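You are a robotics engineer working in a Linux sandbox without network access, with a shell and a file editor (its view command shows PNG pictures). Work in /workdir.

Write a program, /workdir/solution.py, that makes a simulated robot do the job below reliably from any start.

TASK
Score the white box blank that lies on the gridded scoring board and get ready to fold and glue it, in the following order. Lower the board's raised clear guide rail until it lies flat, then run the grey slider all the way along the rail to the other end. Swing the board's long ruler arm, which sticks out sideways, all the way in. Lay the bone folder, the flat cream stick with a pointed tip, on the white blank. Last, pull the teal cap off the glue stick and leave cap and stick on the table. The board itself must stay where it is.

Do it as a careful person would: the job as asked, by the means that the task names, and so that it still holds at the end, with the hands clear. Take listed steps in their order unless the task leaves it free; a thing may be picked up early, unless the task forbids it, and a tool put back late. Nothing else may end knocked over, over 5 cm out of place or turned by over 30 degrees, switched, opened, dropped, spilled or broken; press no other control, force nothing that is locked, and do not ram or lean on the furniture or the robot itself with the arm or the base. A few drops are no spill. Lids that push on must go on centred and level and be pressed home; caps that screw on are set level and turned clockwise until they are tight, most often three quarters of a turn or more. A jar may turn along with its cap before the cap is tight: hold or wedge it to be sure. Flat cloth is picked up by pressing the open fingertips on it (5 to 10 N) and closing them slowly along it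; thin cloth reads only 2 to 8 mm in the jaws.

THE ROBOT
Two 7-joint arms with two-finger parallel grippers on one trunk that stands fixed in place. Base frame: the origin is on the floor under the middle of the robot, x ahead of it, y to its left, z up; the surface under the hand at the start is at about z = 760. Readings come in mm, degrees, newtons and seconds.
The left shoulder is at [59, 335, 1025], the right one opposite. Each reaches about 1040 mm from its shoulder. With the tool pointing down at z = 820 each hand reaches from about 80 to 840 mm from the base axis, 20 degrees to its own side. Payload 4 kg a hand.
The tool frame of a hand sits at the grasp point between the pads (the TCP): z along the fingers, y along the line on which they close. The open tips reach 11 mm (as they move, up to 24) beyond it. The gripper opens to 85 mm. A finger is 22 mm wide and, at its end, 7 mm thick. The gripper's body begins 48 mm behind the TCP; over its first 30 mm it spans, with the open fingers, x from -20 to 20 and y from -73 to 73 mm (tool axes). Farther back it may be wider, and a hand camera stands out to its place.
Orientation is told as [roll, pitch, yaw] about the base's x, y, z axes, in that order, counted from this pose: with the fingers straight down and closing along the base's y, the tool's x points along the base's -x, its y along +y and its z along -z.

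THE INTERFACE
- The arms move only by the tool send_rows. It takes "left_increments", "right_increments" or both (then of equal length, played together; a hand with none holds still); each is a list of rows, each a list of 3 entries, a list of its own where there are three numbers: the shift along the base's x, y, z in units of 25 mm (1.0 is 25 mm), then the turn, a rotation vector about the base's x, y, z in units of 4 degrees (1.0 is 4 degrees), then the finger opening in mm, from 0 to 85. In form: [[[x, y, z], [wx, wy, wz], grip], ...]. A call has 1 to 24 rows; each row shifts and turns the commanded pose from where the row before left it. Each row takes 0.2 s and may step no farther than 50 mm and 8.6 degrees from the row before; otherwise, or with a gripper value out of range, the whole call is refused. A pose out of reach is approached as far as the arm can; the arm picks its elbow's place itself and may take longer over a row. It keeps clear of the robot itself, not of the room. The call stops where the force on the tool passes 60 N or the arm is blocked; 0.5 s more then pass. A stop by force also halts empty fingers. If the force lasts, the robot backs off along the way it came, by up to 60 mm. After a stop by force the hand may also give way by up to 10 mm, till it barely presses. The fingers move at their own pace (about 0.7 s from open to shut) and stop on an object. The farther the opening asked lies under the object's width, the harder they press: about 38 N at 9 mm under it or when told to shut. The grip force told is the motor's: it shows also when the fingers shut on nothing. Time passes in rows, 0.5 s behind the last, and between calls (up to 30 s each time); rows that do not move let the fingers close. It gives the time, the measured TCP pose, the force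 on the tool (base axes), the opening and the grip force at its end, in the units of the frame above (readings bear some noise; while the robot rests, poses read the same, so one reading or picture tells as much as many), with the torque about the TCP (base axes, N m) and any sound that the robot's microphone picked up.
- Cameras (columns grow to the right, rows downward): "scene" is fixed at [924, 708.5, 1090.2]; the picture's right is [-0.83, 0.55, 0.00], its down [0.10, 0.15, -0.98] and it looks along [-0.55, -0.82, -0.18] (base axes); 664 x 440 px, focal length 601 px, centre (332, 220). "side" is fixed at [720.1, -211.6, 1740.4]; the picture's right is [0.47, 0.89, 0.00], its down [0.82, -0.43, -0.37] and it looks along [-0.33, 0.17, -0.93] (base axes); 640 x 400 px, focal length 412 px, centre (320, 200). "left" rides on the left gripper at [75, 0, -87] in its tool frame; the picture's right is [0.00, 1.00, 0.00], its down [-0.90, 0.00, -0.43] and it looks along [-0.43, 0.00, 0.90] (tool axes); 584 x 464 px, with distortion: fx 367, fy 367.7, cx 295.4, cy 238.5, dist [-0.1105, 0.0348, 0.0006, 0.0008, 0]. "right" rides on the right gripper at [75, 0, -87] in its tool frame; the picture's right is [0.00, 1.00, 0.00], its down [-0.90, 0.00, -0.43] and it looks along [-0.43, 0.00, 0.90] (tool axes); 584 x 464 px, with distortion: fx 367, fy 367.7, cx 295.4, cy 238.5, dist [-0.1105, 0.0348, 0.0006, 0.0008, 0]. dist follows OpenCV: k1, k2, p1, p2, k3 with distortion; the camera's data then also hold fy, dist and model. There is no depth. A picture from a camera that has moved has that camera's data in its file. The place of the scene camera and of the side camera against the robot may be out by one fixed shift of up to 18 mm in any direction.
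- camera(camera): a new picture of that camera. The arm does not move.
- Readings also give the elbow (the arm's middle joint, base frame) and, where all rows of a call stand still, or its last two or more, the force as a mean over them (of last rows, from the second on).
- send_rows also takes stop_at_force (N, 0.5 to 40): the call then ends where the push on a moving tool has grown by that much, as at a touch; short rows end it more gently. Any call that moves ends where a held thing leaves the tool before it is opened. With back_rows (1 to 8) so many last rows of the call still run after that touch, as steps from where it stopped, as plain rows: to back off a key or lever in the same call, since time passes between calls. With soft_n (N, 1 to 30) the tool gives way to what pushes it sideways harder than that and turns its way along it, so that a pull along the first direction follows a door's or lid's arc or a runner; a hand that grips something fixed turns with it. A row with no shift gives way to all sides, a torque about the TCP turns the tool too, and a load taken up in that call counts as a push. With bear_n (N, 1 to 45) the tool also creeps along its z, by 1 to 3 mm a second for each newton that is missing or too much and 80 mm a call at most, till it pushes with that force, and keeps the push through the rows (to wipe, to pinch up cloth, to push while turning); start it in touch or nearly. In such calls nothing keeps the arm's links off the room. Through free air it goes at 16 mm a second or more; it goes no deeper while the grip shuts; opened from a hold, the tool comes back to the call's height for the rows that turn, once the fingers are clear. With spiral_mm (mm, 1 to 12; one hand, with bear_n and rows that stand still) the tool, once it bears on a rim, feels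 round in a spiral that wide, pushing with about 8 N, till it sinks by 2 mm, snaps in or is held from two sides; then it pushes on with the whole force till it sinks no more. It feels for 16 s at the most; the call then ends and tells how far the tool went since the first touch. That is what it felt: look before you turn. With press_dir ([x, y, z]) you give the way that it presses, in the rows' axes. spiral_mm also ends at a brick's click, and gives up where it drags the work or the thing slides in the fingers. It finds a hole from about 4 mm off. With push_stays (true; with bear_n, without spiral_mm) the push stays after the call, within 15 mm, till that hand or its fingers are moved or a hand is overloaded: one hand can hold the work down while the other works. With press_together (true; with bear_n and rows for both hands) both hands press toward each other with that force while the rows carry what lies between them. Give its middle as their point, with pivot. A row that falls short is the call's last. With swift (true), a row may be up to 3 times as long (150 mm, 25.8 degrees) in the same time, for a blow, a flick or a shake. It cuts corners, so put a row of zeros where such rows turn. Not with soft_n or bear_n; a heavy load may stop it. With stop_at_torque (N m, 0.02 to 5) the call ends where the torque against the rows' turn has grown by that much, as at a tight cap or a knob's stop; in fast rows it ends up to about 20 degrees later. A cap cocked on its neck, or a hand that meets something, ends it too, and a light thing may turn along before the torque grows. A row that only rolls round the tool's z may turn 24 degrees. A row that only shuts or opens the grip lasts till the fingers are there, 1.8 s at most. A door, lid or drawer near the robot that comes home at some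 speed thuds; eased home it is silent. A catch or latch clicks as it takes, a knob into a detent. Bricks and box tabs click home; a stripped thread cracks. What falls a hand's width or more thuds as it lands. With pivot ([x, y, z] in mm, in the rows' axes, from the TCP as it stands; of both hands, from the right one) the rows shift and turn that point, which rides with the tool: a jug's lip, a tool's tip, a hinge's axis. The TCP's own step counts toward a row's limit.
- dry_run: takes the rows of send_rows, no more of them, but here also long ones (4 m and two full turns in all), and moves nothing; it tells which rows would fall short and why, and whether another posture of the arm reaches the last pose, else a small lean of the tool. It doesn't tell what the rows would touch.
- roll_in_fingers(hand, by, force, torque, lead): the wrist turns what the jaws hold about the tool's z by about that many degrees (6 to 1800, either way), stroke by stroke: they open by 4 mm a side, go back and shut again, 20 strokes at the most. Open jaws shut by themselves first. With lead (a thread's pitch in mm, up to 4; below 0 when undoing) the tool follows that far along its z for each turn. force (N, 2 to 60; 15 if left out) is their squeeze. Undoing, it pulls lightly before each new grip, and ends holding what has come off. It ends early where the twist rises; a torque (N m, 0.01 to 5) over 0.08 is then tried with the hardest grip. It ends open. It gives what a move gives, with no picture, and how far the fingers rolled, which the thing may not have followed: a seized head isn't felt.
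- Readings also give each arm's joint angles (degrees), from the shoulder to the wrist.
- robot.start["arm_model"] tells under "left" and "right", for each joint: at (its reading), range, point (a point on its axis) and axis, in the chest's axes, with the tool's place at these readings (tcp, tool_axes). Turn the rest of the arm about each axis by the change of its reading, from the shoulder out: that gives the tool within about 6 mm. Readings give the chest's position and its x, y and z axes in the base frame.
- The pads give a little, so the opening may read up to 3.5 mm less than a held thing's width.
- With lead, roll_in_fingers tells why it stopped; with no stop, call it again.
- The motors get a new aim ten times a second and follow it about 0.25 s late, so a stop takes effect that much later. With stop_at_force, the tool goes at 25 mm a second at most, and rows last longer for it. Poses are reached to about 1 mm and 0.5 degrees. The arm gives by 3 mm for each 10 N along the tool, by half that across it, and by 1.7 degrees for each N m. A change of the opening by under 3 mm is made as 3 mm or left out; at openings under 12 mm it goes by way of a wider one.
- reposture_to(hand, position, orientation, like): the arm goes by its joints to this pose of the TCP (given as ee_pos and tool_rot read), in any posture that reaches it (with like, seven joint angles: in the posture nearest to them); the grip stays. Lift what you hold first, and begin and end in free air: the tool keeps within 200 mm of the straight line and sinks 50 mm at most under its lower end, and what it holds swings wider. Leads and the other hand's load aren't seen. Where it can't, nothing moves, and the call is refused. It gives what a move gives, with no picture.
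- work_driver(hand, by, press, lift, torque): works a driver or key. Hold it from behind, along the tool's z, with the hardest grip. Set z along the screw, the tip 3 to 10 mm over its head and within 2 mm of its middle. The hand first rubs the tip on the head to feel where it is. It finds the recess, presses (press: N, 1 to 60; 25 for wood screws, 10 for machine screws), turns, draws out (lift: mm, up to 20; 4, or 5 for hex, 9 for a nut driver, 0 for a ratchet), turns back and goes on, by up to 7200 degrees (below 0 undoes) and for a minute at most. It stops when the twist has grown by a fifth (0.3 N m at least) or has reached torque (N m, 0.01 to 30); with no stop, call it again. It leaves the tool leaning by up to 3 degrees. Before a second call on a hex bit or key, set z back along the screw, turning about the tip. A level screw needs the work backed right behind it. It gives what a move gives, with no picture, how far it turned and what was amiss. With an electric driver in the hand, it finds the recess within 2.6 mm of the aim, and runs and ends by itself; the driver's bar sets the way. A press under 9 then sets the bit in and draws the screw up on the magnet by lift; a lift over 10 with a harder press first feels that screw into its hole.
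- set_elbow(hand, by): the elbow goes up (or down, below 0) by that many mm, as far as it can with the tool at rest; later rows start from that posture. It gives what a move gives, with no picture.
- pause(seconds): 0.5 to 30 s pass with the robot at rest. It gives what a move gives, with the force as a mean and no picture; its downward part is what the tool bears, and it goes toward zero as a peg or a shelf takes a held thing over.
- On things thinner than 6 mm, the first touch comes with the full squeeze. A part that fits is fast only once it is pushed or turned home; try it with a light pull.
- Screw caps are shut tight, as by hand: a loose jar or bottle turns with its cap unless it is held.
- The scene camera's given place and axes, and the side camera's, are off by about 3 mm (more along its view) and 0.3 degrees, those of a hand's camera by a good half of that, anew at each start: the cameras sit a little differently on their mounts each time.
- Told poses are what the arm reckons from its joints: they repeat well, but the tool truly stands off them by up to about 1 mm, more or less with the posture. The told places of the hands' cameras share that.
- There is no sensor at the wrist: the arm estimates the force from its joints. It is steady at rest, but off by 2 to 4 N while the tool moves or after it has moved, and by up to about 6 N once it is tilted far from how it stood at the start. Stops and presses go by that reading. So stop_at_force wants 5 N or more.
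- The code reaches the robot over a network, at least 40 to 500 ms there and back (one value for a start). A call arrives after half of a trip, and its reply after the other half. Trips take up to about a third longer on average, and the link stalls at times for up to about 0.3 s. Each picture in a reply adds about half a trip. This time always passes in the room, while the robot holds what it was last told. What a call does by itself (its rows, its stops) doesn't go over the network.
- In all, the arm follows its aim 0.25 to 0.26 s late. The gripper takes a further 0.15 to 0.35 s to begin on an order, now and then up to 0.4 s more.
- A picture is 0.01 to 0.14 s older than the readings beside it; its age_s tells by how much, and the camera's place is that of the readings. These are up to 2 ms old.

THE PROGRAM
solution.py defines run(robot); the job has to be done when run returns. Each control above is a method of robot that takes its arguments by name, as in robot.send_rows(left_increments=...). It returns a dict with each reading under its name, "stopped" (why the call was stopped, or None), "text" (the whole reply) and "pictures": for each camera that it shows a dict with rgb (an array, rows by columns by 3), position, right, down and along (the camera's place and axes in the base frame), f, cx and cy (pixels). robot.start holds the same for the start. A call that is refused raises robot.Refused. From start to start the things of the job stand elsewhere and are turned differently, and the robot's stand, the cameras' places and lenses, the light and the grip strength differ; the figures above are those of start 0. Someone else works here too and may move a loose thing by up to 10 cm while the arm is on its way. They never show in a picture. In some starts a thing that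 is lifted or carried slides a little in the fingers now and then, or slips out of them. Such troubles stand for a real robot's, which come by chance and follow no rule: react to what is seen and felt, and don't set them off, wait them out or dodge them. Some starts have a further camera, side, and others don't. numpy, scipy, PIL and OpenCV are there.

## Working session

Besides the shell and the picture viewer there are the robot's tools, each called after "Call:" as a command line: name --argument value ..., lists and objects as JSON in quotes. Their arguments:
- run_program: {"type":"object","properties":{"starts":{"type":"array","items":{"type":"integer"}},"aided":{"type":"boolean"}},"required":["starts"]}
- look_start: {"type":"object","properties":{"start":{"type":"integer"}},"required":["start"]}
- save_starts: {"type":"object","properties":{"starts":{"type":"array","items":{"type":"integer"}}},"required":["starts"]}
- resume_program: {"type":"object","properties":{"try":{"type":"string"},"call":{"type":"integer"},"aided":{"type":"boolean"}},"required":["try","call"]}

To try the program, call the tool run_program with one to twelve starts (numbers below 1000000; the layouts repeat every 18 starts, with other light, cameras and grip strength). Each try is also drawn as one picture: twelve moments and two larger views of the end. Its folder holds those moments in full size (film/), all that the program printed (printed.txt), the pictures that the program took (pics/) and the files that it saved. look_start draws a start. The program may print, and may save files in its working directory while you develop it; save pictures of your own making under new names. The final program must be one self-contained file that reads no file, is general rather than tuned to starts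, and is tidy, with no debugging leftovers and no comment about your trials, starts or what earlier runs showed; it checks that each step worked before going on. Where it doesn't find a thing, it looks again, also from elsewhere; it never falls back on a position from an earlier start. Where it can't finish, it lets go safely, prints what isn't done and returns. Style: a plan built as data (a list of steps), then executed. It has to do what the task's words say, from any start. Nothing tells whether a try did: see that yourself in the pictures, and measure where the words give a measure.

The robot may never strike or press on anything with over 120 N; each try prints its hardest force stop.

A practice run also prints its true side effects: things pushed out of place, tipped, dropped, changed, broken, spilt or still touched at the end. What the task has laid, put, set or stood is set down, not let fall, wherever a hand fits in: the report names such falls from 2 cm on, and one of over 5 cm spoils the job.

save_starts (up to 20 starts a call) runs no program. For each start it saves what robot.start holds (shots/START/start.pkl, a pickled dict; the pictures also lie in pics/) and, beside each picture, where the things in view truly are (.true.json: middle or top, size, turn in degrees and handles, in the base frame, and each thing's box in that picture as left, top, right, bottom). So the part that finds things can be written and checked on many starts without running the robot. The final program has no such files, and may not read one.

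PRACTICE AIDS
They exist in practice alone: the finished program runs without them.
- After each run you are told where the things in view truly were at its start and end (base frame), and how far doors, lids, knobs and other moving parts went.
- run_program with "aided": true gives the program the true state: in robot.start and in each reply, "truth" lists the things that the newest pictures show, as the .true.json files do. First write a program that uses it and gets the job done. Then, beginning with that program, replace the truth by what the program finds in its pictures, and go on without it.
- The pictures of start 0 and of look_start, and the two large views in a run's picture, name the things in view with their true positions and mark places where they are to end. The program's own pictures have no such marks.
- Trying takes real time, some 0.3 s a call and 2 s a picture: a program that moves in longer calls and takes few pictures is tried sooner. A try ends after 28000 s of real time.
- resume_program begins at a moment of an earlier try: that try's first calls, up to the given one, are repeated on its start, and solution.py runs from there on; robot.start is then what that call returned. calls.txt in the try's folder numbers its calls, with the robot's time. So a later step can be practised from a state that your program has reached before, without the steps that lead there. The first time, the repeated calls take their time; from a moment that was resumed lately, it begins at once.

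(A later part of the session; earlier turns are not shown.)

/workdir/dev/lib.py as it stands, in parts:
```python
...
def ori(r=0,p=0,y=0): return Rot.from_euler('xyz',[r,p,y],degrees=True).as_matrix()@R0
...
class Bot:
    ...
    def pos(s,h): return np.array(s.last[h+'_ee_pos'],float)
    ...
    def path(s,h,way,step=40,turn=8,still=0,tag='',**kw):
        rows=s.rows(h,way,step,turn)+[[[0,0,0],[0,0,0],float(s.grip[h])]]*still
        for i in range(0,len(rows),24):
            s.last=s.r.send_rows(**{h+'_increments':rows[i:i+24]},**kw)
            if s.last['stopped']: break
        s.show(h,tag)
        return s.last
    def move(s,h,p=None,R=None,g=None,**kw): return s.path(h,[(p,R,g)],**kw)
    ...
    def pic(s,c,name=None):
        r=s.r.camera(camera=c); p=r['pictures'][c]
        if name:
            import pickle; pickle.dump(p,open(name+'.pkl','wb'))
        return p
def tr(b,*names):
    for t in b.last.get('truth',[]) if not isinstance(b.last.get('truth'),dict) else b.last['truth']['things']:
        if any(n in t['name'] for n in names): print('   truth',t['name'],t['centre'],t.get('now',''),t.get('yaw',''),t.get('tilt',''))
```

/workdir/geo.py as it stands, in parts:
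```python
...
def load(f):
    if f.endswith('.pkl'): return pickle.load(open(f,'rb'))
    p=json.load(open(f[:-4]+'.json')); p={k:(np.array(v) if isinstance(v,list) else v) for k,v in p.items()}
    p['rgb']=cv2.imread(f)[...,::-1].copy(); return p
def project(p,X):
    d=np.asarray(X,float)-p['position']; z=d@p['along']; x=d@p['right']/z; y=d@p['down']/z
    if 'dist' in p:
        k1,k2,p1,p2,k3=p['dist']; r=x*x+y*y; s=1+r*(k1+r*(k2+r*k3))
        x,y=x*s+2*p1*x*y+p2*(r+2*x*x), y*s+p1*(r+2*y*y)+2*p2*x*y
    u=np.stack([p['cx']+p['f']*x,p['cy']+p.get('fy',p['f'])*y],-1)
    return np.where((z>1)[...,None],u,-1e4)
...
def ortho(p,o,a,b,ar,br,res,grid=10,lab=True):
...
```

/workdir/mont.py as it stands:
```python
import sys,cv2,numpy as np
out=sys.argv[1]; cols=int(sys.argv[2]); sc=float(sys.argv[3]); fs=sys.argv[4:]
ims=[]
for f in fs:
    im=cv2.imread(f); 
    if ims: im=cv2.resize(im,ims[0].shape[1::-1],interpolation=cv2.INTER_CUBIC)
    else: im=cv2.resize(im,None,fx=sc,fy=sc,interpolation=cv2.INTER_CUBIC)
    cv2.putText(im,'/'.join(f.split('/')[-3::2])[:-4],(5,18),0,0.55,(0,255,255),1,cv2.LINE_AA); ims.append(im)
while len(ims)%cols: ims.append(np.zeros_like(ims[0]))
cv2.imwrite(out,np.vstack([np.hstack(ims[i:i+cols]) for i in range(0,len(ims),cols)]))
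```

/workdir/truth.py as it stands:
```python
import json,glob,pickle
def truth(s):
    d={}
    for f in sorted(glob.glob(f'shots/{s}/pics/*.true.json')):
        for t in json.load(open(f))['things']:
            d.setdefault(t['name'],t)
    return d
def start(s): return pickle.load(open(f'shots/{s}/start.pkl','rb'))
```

Call:
resume_program --try "005_start0" --call 70 --aided true

```text
start 0: the program ran to its end; ended at 131 s after 18 calls; force stops 0; side effects: bone folder is still touched; picture: runs/006_start0/film.png
truly, at the start (base frame, mm): clear guide rail middle [552.0, 115.0, 813.0], turned to 91.0 degrees (shut 0.0, open 92.0); scoring slider middle [708.0, 120.0, 823.0], slid to 0.0 (shut 0.0, open 305.0); swing-out ruler middle [404.0, -195.0, 773.0], turned to 0.0 degrees (shut 88.0, open 0.0); bone folder middle [494.0, -271.0, 763.0], turned -17.0 degrees; white box blank middle [560.0, 20.0, 779.0], its own corners [[451.0, 78.0, 779.0], [453.0, -43.0, 779.0], [669.0, -38.0, 779.0], [667.0, 82.0, 779.0]], 100% lying open; glue stick middle [485.0, 280.0, 801.0], turned -90.0 degrees; glue stick cap middle [485.0, 280.0, 839.0], turned -90.0 degrees; scoring board middle [550.0, 0.0, 774.0], turned -90.0 degrees; scoring button middle [708.0, 127.0, 822.0], slid to -0.0 (shut 0.0, open 2.0); grid sheet middle [748.0, -49.0, 760.0], its own corners [[608.0, 167.0, 760.0], [608.0, -265.0, 760.0], [888.0, -265.0, 760.0], [888.0, 167.0, 760.0]], 100% lying open
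truly, at the end (base frame, mm): clear guide rail middle [551.0, 99.0, 783.0], turned to -0.0 degrees (shut 0.0, open 92.0); scoring slider middle [403.0, 88.0, 787.0], slid to 305.0 (shut 0.0, open 305.0); swing-out ruler middle [493.0, -102.0, 773.0], turned to 88.0 degrees (shut 88.0, open 0.0); bone folder middle [544.0, -54.0, 793.0], turned 0.0 degrees; white box blank middle [560.0, 31.0, 779.0], its own corners [[450.0, 89.0, 779.0], [454.0, -32.0, 779.0], [669.0, -26.0, 779.0], [666.0, 95.0, 779.0]], 100% lying open; glue stick middle [485.0, 280.0, 801.0], turned -90.0 degrees; scoring board middle [550.0, 11.0, 774.0], turned -90.0 degrees; glue stick cap middle [485.0, 280.0, 839.0], turned -90.0 degrees; scoring button middle [403.0, 88.0, 795.0], slid to -0.0 (shut 0.0, open 2.0); grid sheet middle [748.0, -46.0, 760.0], its own corners [[608.0, 169.0, 760.0], [609.0, -263.0, 760.0], [888.0, -262.0, 760.0], [887.0, 170.0, 760.0]], 100% lying open; orange box blank middle [715.0, 335.0, 760.0], its own corners [[610.0, 401.0, 761.0], [604.0, 280.0, 761.0], [820.0, 269.0, 761.0], [826.0, 389.0, 761.0]], 100% lying open; folded paper slip middle [767.0, -351.0, 769.0], its own corners [[724.0, -332.0, 762.0], [759.0, -398.0, 762.0], [761.0, -397.0, 763.0], [726.0, -331.0, 763.0]], 52% lying open; folded scrap paper middle [763.0, -362.0, 763.0], its own corners [[704.0, -339.0, 760.0], [756.0, -425.0, 760.0], [756.0, -424.0, 761.0], [705.0, -339.0, 761.0]], 51% lying open; paper offcut middle [755.0, -371.0, 760.0], its own corners [[691.0, -366.0, 760.0], [729.0, -430.0, 760.0], [819.0, -376.0, 760.0], [781.0, -312.0, 760.0]], 100% lying open; scored card base middle [710.0, 495.0, 760.0], its own corners [[600.0, 561.0, 761.0], [605.0, 421.0, 761.0], [820.0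, 429.0, 761.0], [816.0, 568.0, 761.0]], 100% lying open; pulpboard coaster middle [635.0, -490.0, 761.0], turned -88.0 degrees
truly, parts that move: clear guide rail turns from 0 (shut) to 92 (open) degrees: 91 at the start, -0 to 91 on the way, -0 at the end; scoring slider slides from 0 (shut) to 305 (open) mm: 0 at the start, 0 to 305 on the way, 305 at the end; swing-out ruler turns from 88 (shut) to 0 (open) degrees: 0 at the start, 0 to 88 on the way, 88 at the end; scoring button slides from 0 (shut) to 2 (open) mm: -0 at the start, -0 to -0 on the way, -0 at the end; orange ink pad lid turns from 0 (shut) to 150 (open) degrees: -0 at the start, -0 to -0 on the way, -0 at the end
0.1, -180.4, 816.8] [0.0, -0.2, -0.1] F [0.7, 0.4, -1.0] T [-0.03, 0.14, -0.12] op 22.1 38.1 stop None 
   truth swing-out ruler [493.0, -102.0, 773.0] 88.0  
   truth bone folder [540.0, -180.0, 793.0]  0.0 2
   truth scoring board [550.0, 11.0, 774.0]  -90.0 0
 right t 119.1 [545.0, -160.5, 815.5] [-0.1, -0.2, -0.2] F [0.4, -0.8, 0.6] T [-0.01, 0.01, 0.03] op 22.1 37.9 stop None 
   truth swing-out ruler [493.0, -102.0, 773.0] 88.0  
   truth bone folder [545.0, -161.0, 792.0]  0.0 2
   truth scoring board [550.0, 11.0, 774.0]  -90.0 0
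 right t 120.7 [545.0, -145.1, 817.3] [-0.1, -0.3, -0.1] F [1.8, 0.6, 0.5] T [-0.03, 0.12, -0.05] op 22.1 37.9 stop None 
   truth swing-out ruler [493.0, -102.0, 773.0] 88.0  
   truth bone folder [545.0, -145.0, 794.0]  0.0 2
   truth scoring board [550.0, 11.0, 774.0]  -90.0 0
 right t 122.4 [545.2, -129.7, 816.0] [0.0, -0.3, -0.1] F [2.2, -0.2, -1.6] T [0.08, 0.24, -0.05] op 22.1 37.6 stop None 
   truth swing-out ruler [493.0, -102.0, 773.0] 88.0  
   truth bone folder [545.0, -130.0, 792.0]  0.0 2
   truth scoring board [550.0, 11.0, 774.0]  -90.0 0
 right t 124.1 [545.0, -114.5, 816.0] [0.0, -0.2, -0.1] F [0.0, 0.0, -0.7] T [0.04, -0.09, -0.19] op 22.1 37.4 stop None 
   truth swing-out ruler [493.0, -102.0, 773.0] 88.0  
   truth bone folder [545.0, -115.0, 792.0]  0.0 2
   truth scoring board [550.0, 11.0, 774.0]  -90.0 0
 right t 125.7 [544.8, -100.4, 816.9] [0.0, -0.2, -0.1] F [2.3, -0.7, 0.7] T [0.15, 0.22, -0.13] op 22.1 37.5 stop None 
   truth swing-out ruler [493.0, -102.0, 773.0] 88.0  
   truth bone folder [545.0, -101.0, 793.0]  0.0 2
   truth scoring board [550.0, 11.0, 774.0]  -90.0 0
 right t 127.2 [545.2, -84.9, 816.7] [0.0, -0.3, -0.2] F [2.0, -0.8, 1.2] T [0.16, 0.17, 0.05] op 22.1 37.5 stop None 
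   truth swing-out ruler [493.0, -102.0, 773.0] 88.0  
   truth bone folder [545.0, -85.0, 793.0]  0.0 2
   truth scoring board [550.0, 11.0, 774.0]  -90.0 0
 right t 128.9 [545.3, -70.5, 815.5] [0.0, -0.2, -0.1] F [0.6, -0.6, -0.6] T [0.06, 0.08, 0.07] op 22.1 38.3 stop None 
   truth swing-out ruler [493.0, -102.0, 773.0] 88.0  
   truth bone folder [545.0, -71.0, 792.0]  0.0 2
   truth scoring board [550.0, 11.0, 774.0]  -90.0 0
 right t 130.7 [544.0, -53.9, 816.6] [0.0, -0.2, -0.1] F [0.7, -0.6, -1.8] T [0.09, 0.11, 0.01] op 22.1 37.6 stop None 
   truth swing-out ruler [493.0, -102.0, 773.0] 88.0  
   truth bone folder [544.0, -54.0, 793.0]  0.0 2
   truth scoring board [550.0, 11.0, 774.0]  -90.0 0
```

```bash
cd /workdir; cat > dev/e5.py <<'E'
def run(robot):
    b=Bot(robot)
    def T(): b.pic('scene'); tr(b,'bone','scoring board','ruler')
    T()
    R=ori()
    b.path('right',[([494,-400,860],R,40),([494,-400,790],R,40)]); T()
    b.move('right',[494,-400,772],R,40,step=1.5,stop_at_force=5,tag='touch'); T()
    b.move('right',b.pos('right')+[0,0,2],still=2)
    b.move('right',g=0,tag='grip'); z=b.pos('right')[2]; T()
    b.path('right',[([494,-400,z+8],None,None),([520,-290,z+8],None,None)],step=25); T()
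    b.path('right',[([535,-220,z+8],None,None)],step=25); T()
    b.path('right',[([540,-200,z+8],None,None)],step=25); T()
    b.path('right',[([540,-190,z+8],None,None)],step=25); T()
    b.move('right',[540,-180,z+32],step=25); T()
E
cat dev/lib.py dev/e5.py > solution.py; python3 mont.py v/m.png 2 1.2 runs/005_start0/film/0[5678]*.png
```

```text
(no output)
```

Call:
resume_program --try "004_start0" --call 64 --aided true

```text
start 0: the program ran to its end; ended at 125 s after 18 calls; force stops 0; side effects: bone folder is still touched; picture: runs/007_start0/film.png
truly, at the start (base frame, mm): clear guide rail middle [552.0, 115.0, 813.0], turned to 91.0 degrees (shut 0.0, open 92.0); scoring slider middle [708.0, 120.0, 823.0], slid to 0.0 (shut 0.0, open 305.0); swing-out ruler middle [404.0, -195.0, 773.0], turned to 0.0 degrees (shut 88.0, open 0.0); bone folder middle [494.0, -271.0, 763.0], turned -17.0 degrees; white box blank middle [560.0, 20.0, 779.0], its own corners [[451.0, 78.0, 779.0], [453.0, -43.0, 779.0], [669.0, -38.0, 779.0], [667.0, 82.0, 779.0]], 100% lying open; glue stick middle [485.0, 280.0, 801.0], turned -90.0 degrees; glue stick cap middle [485.0, 280.0, 839.0], turned -90.0 degrees; scoring board middle [550.0, 0.0, 774.0], turned -90.0 degrees; scoring button middle [708.0, 127.0, 822.0], slid to -0.0 (shut 0.0, open 2.0); grid sheet middle [748.0, -49.0, 760.0], its own corners [[608.0, 167.0, 760.0], [608.0, -265.0, 760.0], [888.0, -265.0, 760.0], [888.0, 167.0, 760.0]], 100% lying open
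truly, at the end (base frame, mm): clear guide rail middle [551.0, 99.0, 783.0], turned to -0.0 degrees (shut 0.0, open 92.0); scoring slider middle [403.0, 88.0, 787.0], slid to 305.0 (shut 0.0, open 305.0); swing-out ruler middle [493.0, -102.0, 773.0], turned to 88.0 degrees (shut 88.0, open 0.0); bone folder middle [541.0, -180.0, 795.0], turned 0.0 degrees; white box blank middle [560.0, 31.0, 779.0], its own corners [[450.0, 89.0, 779.0], [454.0, -32.0, 779.0], [669.0, -26.0, 779.0], [666.0, 95.0, 779.0]], 100% lying open; glue stick middle [485.0, 280.0, 801.0], turned -90.0 degrees; glue stick cap middle [485.0, 280.0, 839.0], turned -90.0 degrees; scoring board middle [550.0, 11.0, 774.0], turned -90.0 degrees; grid sheet middle [748.0, -46.0, 760.0], its own corners [[608.0, 169.0, 760.0], [609.0, -263.0, 760.0], [888.0, -262.0, 760.0], [887.0, 170.0, 760.0]], 100% lying open; folded paper slip middle [767.0, -351.0, 769.0], its own corners [[724.0, -332.0, 762.0], [759.0, -398.0, 762.0], [761.0, -397.0, 763.0], [726.0, -331.0, 763.0]], 52% lying open; paper offcut middle [755.0, -371.0, 760.0], its own corners [[691.0, -366.0, 760.0], [729.0, -430.0, 760.0], [819.0, -376.0, 760.0], [781.0, -312.0, 760.0]], 100% lying open; folded scrap paper middle [763.0, -362.0, 763.0], its own corners [[704.0, -339.0, 760.0], [756.0, -425.0, 760.0], [756.0, -424.0, 761.0], [705.0, -339.0, 761.0]], 51% lying open; scoring button middle [403.0, 88.0, 795.0], slid to -0.0 (shut 0.0, open 2.0); pulpboard coaster middle [635.0, -490.0, 761.0], turned -88.0 degrees; orange box blank middle [715.0, 335.0, 760.0], its own corners [[610.0, 401.0, 761.0], [604.0, 280.0, 761.0], [820.0, 269.0, 761.0], [826.0, 389.0, 761.0]], 100% lying open; rubber stamp middle [722.0, -505.0, 773.0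], turned -81.0 degrees
truly, parts that move: clear guide rail turns from 0 (shut) to 92 (open) degrees: 91 at the start, -0 to 91 on the way, -0 at the end; scoring slider slides from 0 (shut) to 305 (open) mm: 0 at the start, 0 to 305 on the way, 305 at the end; swing-out ruler turns from 88 (shut) to 0 (open) degrees: 0 at the start, 0 to 88 on the way, 88 at the end; scoring button slides from 0 (shut) to 2 (open) mm: -0 at the start, -0 to -0 on the way, -0 at the end; orange ink pad lid turns from 0 (shut) to 150 (open) degrees: -0 at the start, -0 to -0 on the way, -0 at the end
ler [493.0, -102.0, 773.0] 88.0  
   truth bone folder [494.0, -400.0, 763.0]  0.0 0
   truth scoring board [550.0, 11.0, 774.0]  -90.0 0
 right t 107.8 [494.3, -400.3, 789.7] [0.3, -0.1, -0.1] F [1.0, -0.7, -0.4] T [0.23, -0.04, 0.05] op 40.1 0.0 stop None 
   truth swing-out ruler [493.0, -102.0, 773.0] 88.0  
   truth bone folder [494.0, -400.0, 763.0]  0.0 0
touch right t 110.8 [494.5, -400.6, 782.5] [-0.1, 0.1, 0.0] F [1.4, -0.8, 0.8] T [0.19, 0.16, -0.02] op 40.1 0.1 stop stopped in row 8 (right hand): the force on the tool changed by as much as was asked; the commanded pose now lies on the row's line, as far along as the tool got 
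   truth swing-out ruler [493.0, -102.0, 773.0] 88.0  
   truth bone folder [494.0, -400.0, 763.0]  0.0 0
 right t 112.7 [494.6, -400.5, 784.5] [-0.1, 0.1, -0.1] F [0.9, -0.7, -0.7] T [0.13, 0.08, -0.01] op 40.1 0.1 stop None 
grip right t 114.4 [494.6, -400.5, 784.5] [-0.1, 0.1, 0.0] F [0.9, -0.7, -0.6] T [0.13, 0.07, 0.0] op 22.1 37.5 stop None 
   truth swing-out ruler [493.0, -102.0, 773.0] 88.0  
   truth bone folder [494.0, -401.0, 763.0]  0.0 0
 right t 117.0 [519.9, -289.3, 792.3] [-0.2, 0.1, -0.1] F [1.4, 0.5, 0.2] T [-0.14, 0.09, -0.07] op 22.1 38.0 stop None 
   truth swing-out ruler [493.0, -102.0, 773.0] 88.0  
   truth bone folder [520.0, -290.0, 771.0]  0.0 0
   truth scoring board [550.0, 11.0, 774.0]  -90.0 0
 right t 118.9 [534.5, -220.3, 792.5] [-0.2, 0.2, -0.1] F [1.1, 0.5, 0.3] T [-0.15, 0.04, -0.05] op 22.1 38.1 stop None 
   truth swing-out ruler [493.0, -102.0, 773.0] 88.0  
   truth bone folder [535.0, -220.0, 771.0]  0.0 0
   truth scoring board [550.0, 11.0, 774.0]  -90.0 0
 right t 120.5 [540.7, -200.8, 792.9] [-0.2, 0.1, -0.1] F [1.0, 0.8, -0.8] T [-0.2, -0.02, -0.05] op 22.1 37.9 stop None 
   truth swing-out ruler [493.0, -102.0, 773.0] 88.0  
   truth bone folder [541.0, -201.0, 772.0]  0.0 0
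   truth scoring board [550.0, 11.0, 774.0]  -90.0 0
 right t 122.1 [539.3, -189.3, 792.2] [-0.2, 0.2, 0.0] F [1.5, 0.2, -0.3] T [0.05, 0.08, -0.1] op 22.1 37.9 stop None 
   truth swing-out ruler [493.0, -102.0, 773.0] 88.0  
   truth bone folder [539.0, -189.0, 771.0]  0.0 0
   truth scoring board [550.0, 11.0, 774.0]  -90.0 0
 right t 123.9 [540.6, -179.3, 816.6] [-0.2, 0.1, 0.0] F [0.0, 0.1, 0.0] T [0.01, -0.07, -0.21] op 22.1 38.0 stop None 
   truth swing-out ruler [493.0, -102.0, 773.0] 88.0  
   truth bone folder [541.0, -179.0, 795.0]  0.0 0
   truth scoring board [550.0, 11.0, 774.0]  -90.0 0
```

```bash
cd /workdir; cat > avg.py <<'E'
from geo import *
from truth import *
res=0.4
X=np.arange(-200,200,res);Y=np.arange(-310,135,res)
out={}
for cam in ('right','left'):
    acc=0;n=0
    for s in range(18):
        p=start(s)['pictures'][cam]; c=truth(s)['scoring board']['centre']
        P=np.stack(np.broadcast_arrays(c[0]+X[:,None],c[1]+Y[None,:],779.),-1)
        u=project(p,P).astype(np.float32)
        im=cv2.remap(p['rgb'],u[...,0],u[...,1],cv2.INTER_CUBIC).astype(float)
        ok=(u[...,0]>1)&(u[...,0]<582)&(u[...,1]>1)&(u[...,1]<462)&((u[...,1]<283)|((u[...,0]>182)&(u[...,0]<412)))
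        acc=acc+im*ok[...,None]; n=n+ok
    out[cam]=acc/np.maximum(n,1)[...,None]
np.savez('v/avg.npz',X=X,Y=Y,**out)
im=out['right'].astype(np.uint8)[...,::-1].copy()
for v in range(-300,135,20):
    x=int((v-Y[0])/res); cv2.line(im,(x,0),(x,8),(0,255,255)); cv2.putText(im,str(v),(x-12,20),0,.35,(0,255,255))
for v in range(-180,200,20):
    y=int((v-X[0])/res); cv2.line(im,(0,y),(8,y),(0,255,255)); cv2.putText(im,str(v),(10,y+4),0,.35,(0,255,255))
cv2.imwrite('v/m.png',im)
def edges(g,A,th=6):
    d=np.gradient(g)/res; o=[]
    for i in range(2,len(d)-2):
        if abs(d[i])>th and abs(d[i])>=abs(d[i-2:i+3]).max():
            a,b,c=abs(d[i-1:i+2]); o.append('%.1f(%+d)'%(A[i]+res*0.5*(a-c)/(a-2*b+c),d[i]))
    return ' '.join(o)
for cam in out:
    g=out[cam].mean(2); print(cam)
    for x in (-170,-150,-135,-115,-60,0,60,100,135,160):
        i=int((x-X[0])/res); print(' x',x,edges(g[i-8:i+9].mean(0)[Y>-100],Y[Y>-100],12))
    for y in (-280,-260,-200,-120,-70,-60,-45,-30,-10,10,25,41,60):
        j=int((y-Y[0])/res); print(' y',y,edges(g[:,j-4:j+5].mean(1),X,12))
E
python3 avg.py
```

```text
right
 x -170 -81.4(+16) -77.2(+13) 71.7(-24) 77.2(-12) 82.8(+27) 88.4(+15) 110.2(-26)
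 x -150 -93.4(-30) -90.3(+12) -87.6(-19) -83.9(+26) 71.7(-22) 74.1(-17) 76.6(-12) 82.5(+26) 83.5(+26) 88.7(+14) 110.0(-23) 116.1(-18)
 x -135 -87.9(-15) -84.0(+26) 71.5(-19) 73.6(-18) 83.0(+25) 88.9(+15) 110.0(-19) 116.2(-17)
 x -115 -80.3(+27) -75.4(+14) 71.7(-17) 73.8(-21) 83.2(+25) 89.0(+12) 110.1(-19) 111.9(-15) 115.8(-12) 118.2(-12)
 x -60 -79.2(+30) -74.7(+15) 78.5(-22) 82.3(+15) 110.8(-21)
 x 0 -79.1(+30) -74.5(+16) 79.9(-20) 83.2(+17) 111.2(-20)
 x 60 -83.5(-12) -79.5(+28) -74.6(+17) 81.3(-15) 110.9(-18) 119.0(+12)
 x 100 -83.5(-12) -79.5(+26) -75.0(+15) 15.7(-13) 81.9(-25) 83.9(+23) 110.9(-35) 118.3(+34) 123.2(-28) 125.8(+23) 127.9(-25) 130.3(+25) 133.3(-21)
 x 135 -83.9(-12) -79.8(+25) -75.2(+13) 21.1(-21) 39.9(-209) 45.8(+18) 72.5(-18) 83.4(+23) 110.7(-16) 118.6(+27) 123.1(-18) 126.2(+20) 128.0(-16) 129.8(+13) 132.6(-14)
 x 160 -83.6(-17) -79.7(+26) 24.8(-39) 43.7(-198)
 y -280 -154.1(+32) -135.7(-37)
 y -260 -154.4(+34) -134.3(-40) 44.5(+19)
 y -200 -155.2(+33) -152.6(+19) -135.3(-39) 44.6(+26)
 y -120 -159.6(+15) -156.4(+37) -153.8(+21) -136.4(-38) -133.9(-25) 44.9(+26)
 y -70 -174.8(+36) -160.1(-32) -157.1(+20) -154.5(+16) 174.5(-15)
 y -60 -177.1(+38) -160.1(-32) -157.2(+17) -154.4(+18) 173.8(-14)
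 y -45 -180.0(+42) -160.1(-35) -157.0(+19) -154.4(+18) -114.8(-12) 173.9(-17)
 y -30 -182.4(+44) -180.2(+17) -160.2(-32) -157.0(+20) -154.7(+20) -115.0(-12) 174.1(-22) 186.8(+15)
 y -10 -188.1(+12) -184.4(+49) -182.3(+16) -160.1(-36) -157.1(+17) -154.4(+20) 174.6(-18) 179.6(+13) 187.0(+16)
 y 10 -185.7(+53) -183.2(+15) -160.0(-37) -156.9(+21) -154.4(+23) -114.8(-13) 111.9(+15) 175.3(-24) 179.5(+24) 183.2(-16) 186.9(+25)
 y 25 -186.3(+56) -160.1(-38) -156.9(+17) -154.3(+22) -114.8(-12) 175.0(-31) 178.8(+32) 182.5(-20) 186.0(+26)
 y 41 -186.4(+56) -183.8(-37) -180.0(+12) -172.0(+50) -159.9(-43) -156.9(+28) -154.1(+14) -134.0(-13) 121.0(+14) 125.3(-15) 127.5(+27) 132.9(-211) 136.2(+34) 138.6(+34) 141.4(+33) 143.8(+33) 146.2(+33) 149.0(+33) 151.4(+31) 175.3(-31) 179.7(+26) 183.5(-13) 186.7(+15)
 y 60 -190.1(+14) -186.4(+52) -160.0(-37) -156.7(+29) -153.4(+14) -102.2(-13) 112.8(+15) 119.0(-12) 121.2(+17) 133.4(-236)
left
 x -170 -79.7(+16) 48.1(+13) 72.6(-30) 75.0(-38) 83.5(+33) 85.6(+33) 101.4(-13) 106.2(-15) 110.2(-23) 112.3(-16)
 x -150 -90.7(-30) -87.6(+16) -82.1(+21) 71.9(-25) 75.0(-31) 83.5(+28) 85.4(+27) 101.3(-14) 106.2(-13) 110.0(-23)
 x -135 -92.8(+16) -86.5(-13) -84.2(+12) -82.4(+28) -80.4(+14) 71.8(-25) 75.0(-32) 82.0(+29) 85.4(+28) 101.5(-13) 106.2(-16) 110.1(-22) 112.3(-14)
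 x -115 -81.3(+27) -76.6(+13) 72.1(-25) 75.0(-30) 82.1(+24) 83.8(+28) 85.3(+26) 101.8(-14) 106.2(-18) 109.8(-21) 112.1(-16)
 x -60 -80.3(+30) -77.5(+25) 79.8(-32) 85.1(+30) 101.5(-15) 106.0(-15) 110.0(-19)
 x 0 -80.4(+25) -77.3(+25) 79.7(-28) 85.0(+29) 100.8(-15) 110.0(-16) 111.9(-15)
 x 60 -77.4(+30) 78.9(-13) 80.7(-12) 82.4(-14) 85.4(+25) 105.8(-13) 110.1(-17) 112.2(-13) 121.9(+18)
 x 100 -84.9(-23) -79.8(-26) -77.7(+30) 82.0(-13) 85.7(+14) 110.8(-16) 121.7(+19)
 x 135 -80.8(-38) -78.0(+48) -75.6(-14) -73.9(+13) -67.6(+12) -36.1(+13) -29.7(+12) -23.2(+15) -10.5(+12) 0.3(-15) 2.2(+12) 8.5(+18) 35.5(+13) 54.7(+14) 74.7(-33) 82.9(+30) 85.1(+29) 100.7(-18) 110.3(-14) 111.6(-15) 121.3(+20)
 x 160 -89.8(-15) -80.4(-49) -77.5(+45) -64.6(-14) -38.5(-17) -25.1(-12) -10.5(+124) 12.9(-13) 74.4(-39) 82.7(+29) 85.1(+27) 100.7(-14) 110.8(-17) 119.3(+17) 121.5(+22)
 y -280 
 y -260 82.6(-41)
 y -200 45.0(+44) 50.9(+16) 54.0(-12) 103.0(-38) 141.0(-184)
 y -120 -155.0(+36) -133.6(-42) 44.8(+35) 50.3(+22) 139.8(+18) 162.6(-239)
 y -70 -175.4(+22) -172.7(+38) -158.7(-23) -155.7(+30) 114.2(-17) 118.0(+14) 126.7(-12) 133.3(-21) 140.8(+12) 152.5(-27) 154.3(+26) 157.9(-22) 159.9(+23) 161.8(-236)
 y -60 -178.2(+23) -175.2(+37) -158.7(-21) -155.7(+32) -153.6(+16) 101.5(-12) 114.1(-17) 118.1(+12) 133.3(-22) 135.2(+15) 152.2(-26) 154.0(+31) 157.9(-18) 159.8(+15) 161.4(-227)
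 y -45 -181.1(+23) -178.2(+36) -158.9(-28) -155.5(+26) 94.8(-12) 113.8(-16) 117.8(+13) 122.9(+12) 132.9(-19) 135.2(+13) 141.4(+13) 152.0(-23) 153.8(+24) 157.7(-15) 161.4(-230)
 y -30 -182.2(+27) -180.2(+34) -158.9(-23) -155.8(+27) -153.9(+19) 120.7(-12) 132.8(-19) 135.0(+13) 139.7(-13) 141.6(+16) 152.0(-20) 154.0(+15) 157.7(-16) 161.0(-229)
 y -10 -184.0(+32) -182.2(+31) -159.0(-28) -155.6(+26) -153.6(+17) -151.1(+12) 120.7(-13) 132.6(-12) 134.9(+12) 146.2(-17) 148.1(+20) 153.7(+15) 160.7(-111) 163.4(+35) 166.2(+33) 169.0(+34) 175.0(-57) 179.1(+72) 183.0(-58) 186.9(+31)
 y 10 -183.3(+34) -158.9(-27) -155.6(+29) -153.7(+15) 174.0(-35) 178.3(+32) 181.9(-31) 184.6(+19) 187.0(+16)
 y 25 -187.4(+18) -184.0(+37) -159.2(-28) -155.8(+23) -112.1(+12) -99.6(+13) 138.1(+14) 173.6(-24) 178.1(+18) 181.7(-15) 186.4(+20)
 y 41 -187.0(+18) -184.8(+25) -182.0(-43) -175.9(-12) -170.8(+40) -159.0(-26) -155.5(+25) -153.7(+22) -113.9(-12) -99.7(+12) 173.3(-26) 177.3(+15) 183.9(+13)
 y 60 -184.0(+39) -159.0(-28) -155.6(+23) -99.6(+14) 174.7(-22) 178.0(+17) 181.3(-14) 185.3(+17)
```

View /workdir/v/m.png

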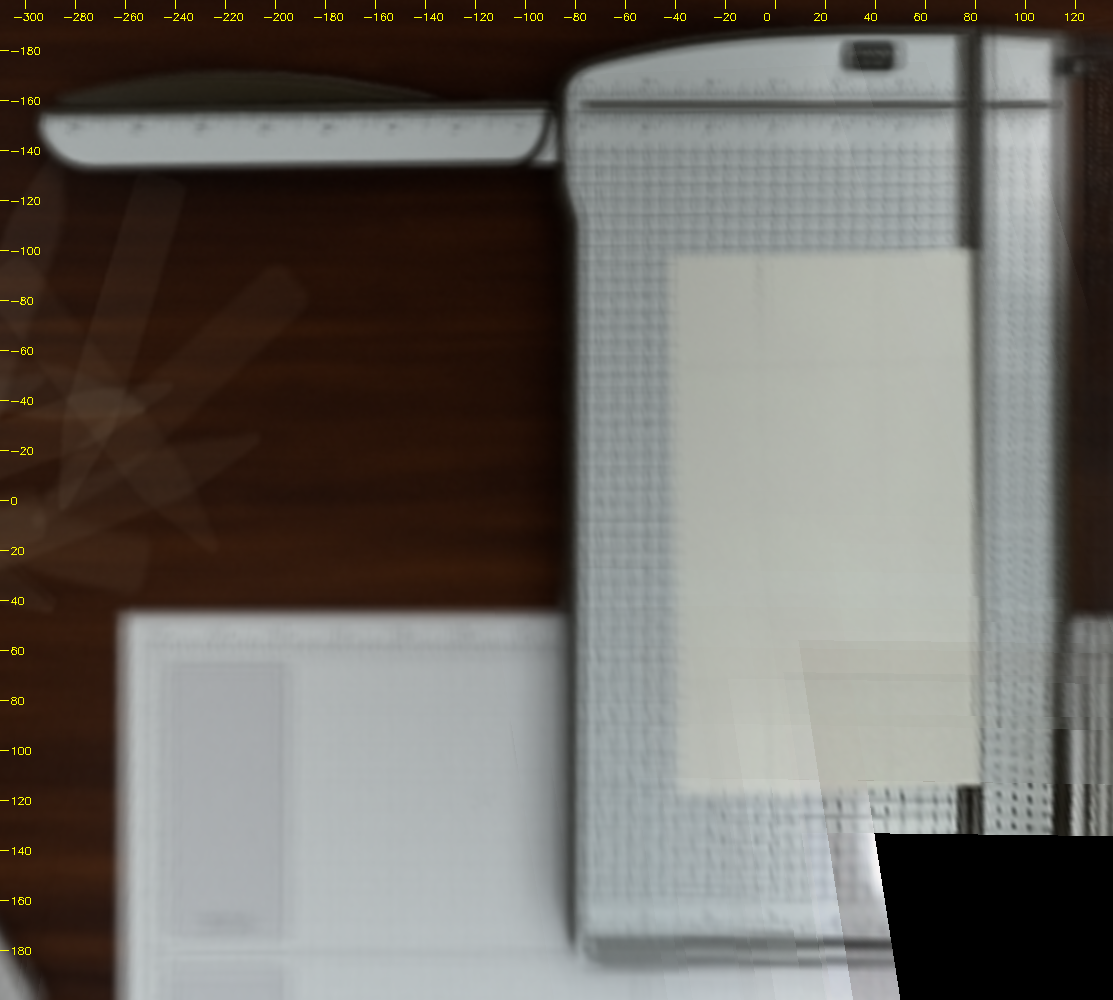

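```bash
cd /workdir; python3 -c "
from geo import *
a=np.radians(-17); u=[np.cos(a),np.sin(a),0]; v=[-np.sin(a),np.cos(a),0]
ims=[ortho(load(f),[494,-271,765],u,v,(-85,85),(-18,18),0.15,grid=10) for f in ['runs/004_start0/f0.pkl','runs/002_start0/b3.pkl']]
ims+=[ortho(load('runs/005_start0/g2.pkl'),[561,15,785],[1,0,0],[0,1,0],(-85,85),(-18,18),0.15,grid=10)]
a=np.radians(35); d=np.array([np.cos(a),np.sin(a),0]); v=[-np.sin(a),np.cos(a),0]
ims+=[ortho(load('runs/005_start0/'+f+'.pkl'),np.array([485,280,0])-k*d,[0,0,1],v,(720,890),(-18,18),0.15,grid=10) for f,k in (('h0',12),('h8',0))]
cv2.imwrite('v/m.png',np.vstack([i[:,:1130] for i in ims]))
for f in ['runs/005_start0/h3','runs/005_start0/h9','runs/005_start0/h0']:
    p=load(f+'.pkl'); hsv=cv2.cvtColor(p['rgb'],cv2.COLOR_RGB2HSV); m=(abs(hsv[...,0]-88.)<15)&(hsv[...,1]>70)
    print(np.percentile(hsv[m],[5,50,95],axis=0))
"
```

```text
[[ 84.    84.05  96.  ]
 [ 87.   117.   198.  ]
 [ 88.   148.   216.  ]]
[[ 83.    86.15  61.  ]
 [ 87.   131.   161.  ]
 [ 89.   155.   171.  ]]
[[ 84.  91.  28.]
 [ 88. 137.  72.]
 [ 89. 182.  86.]]
```

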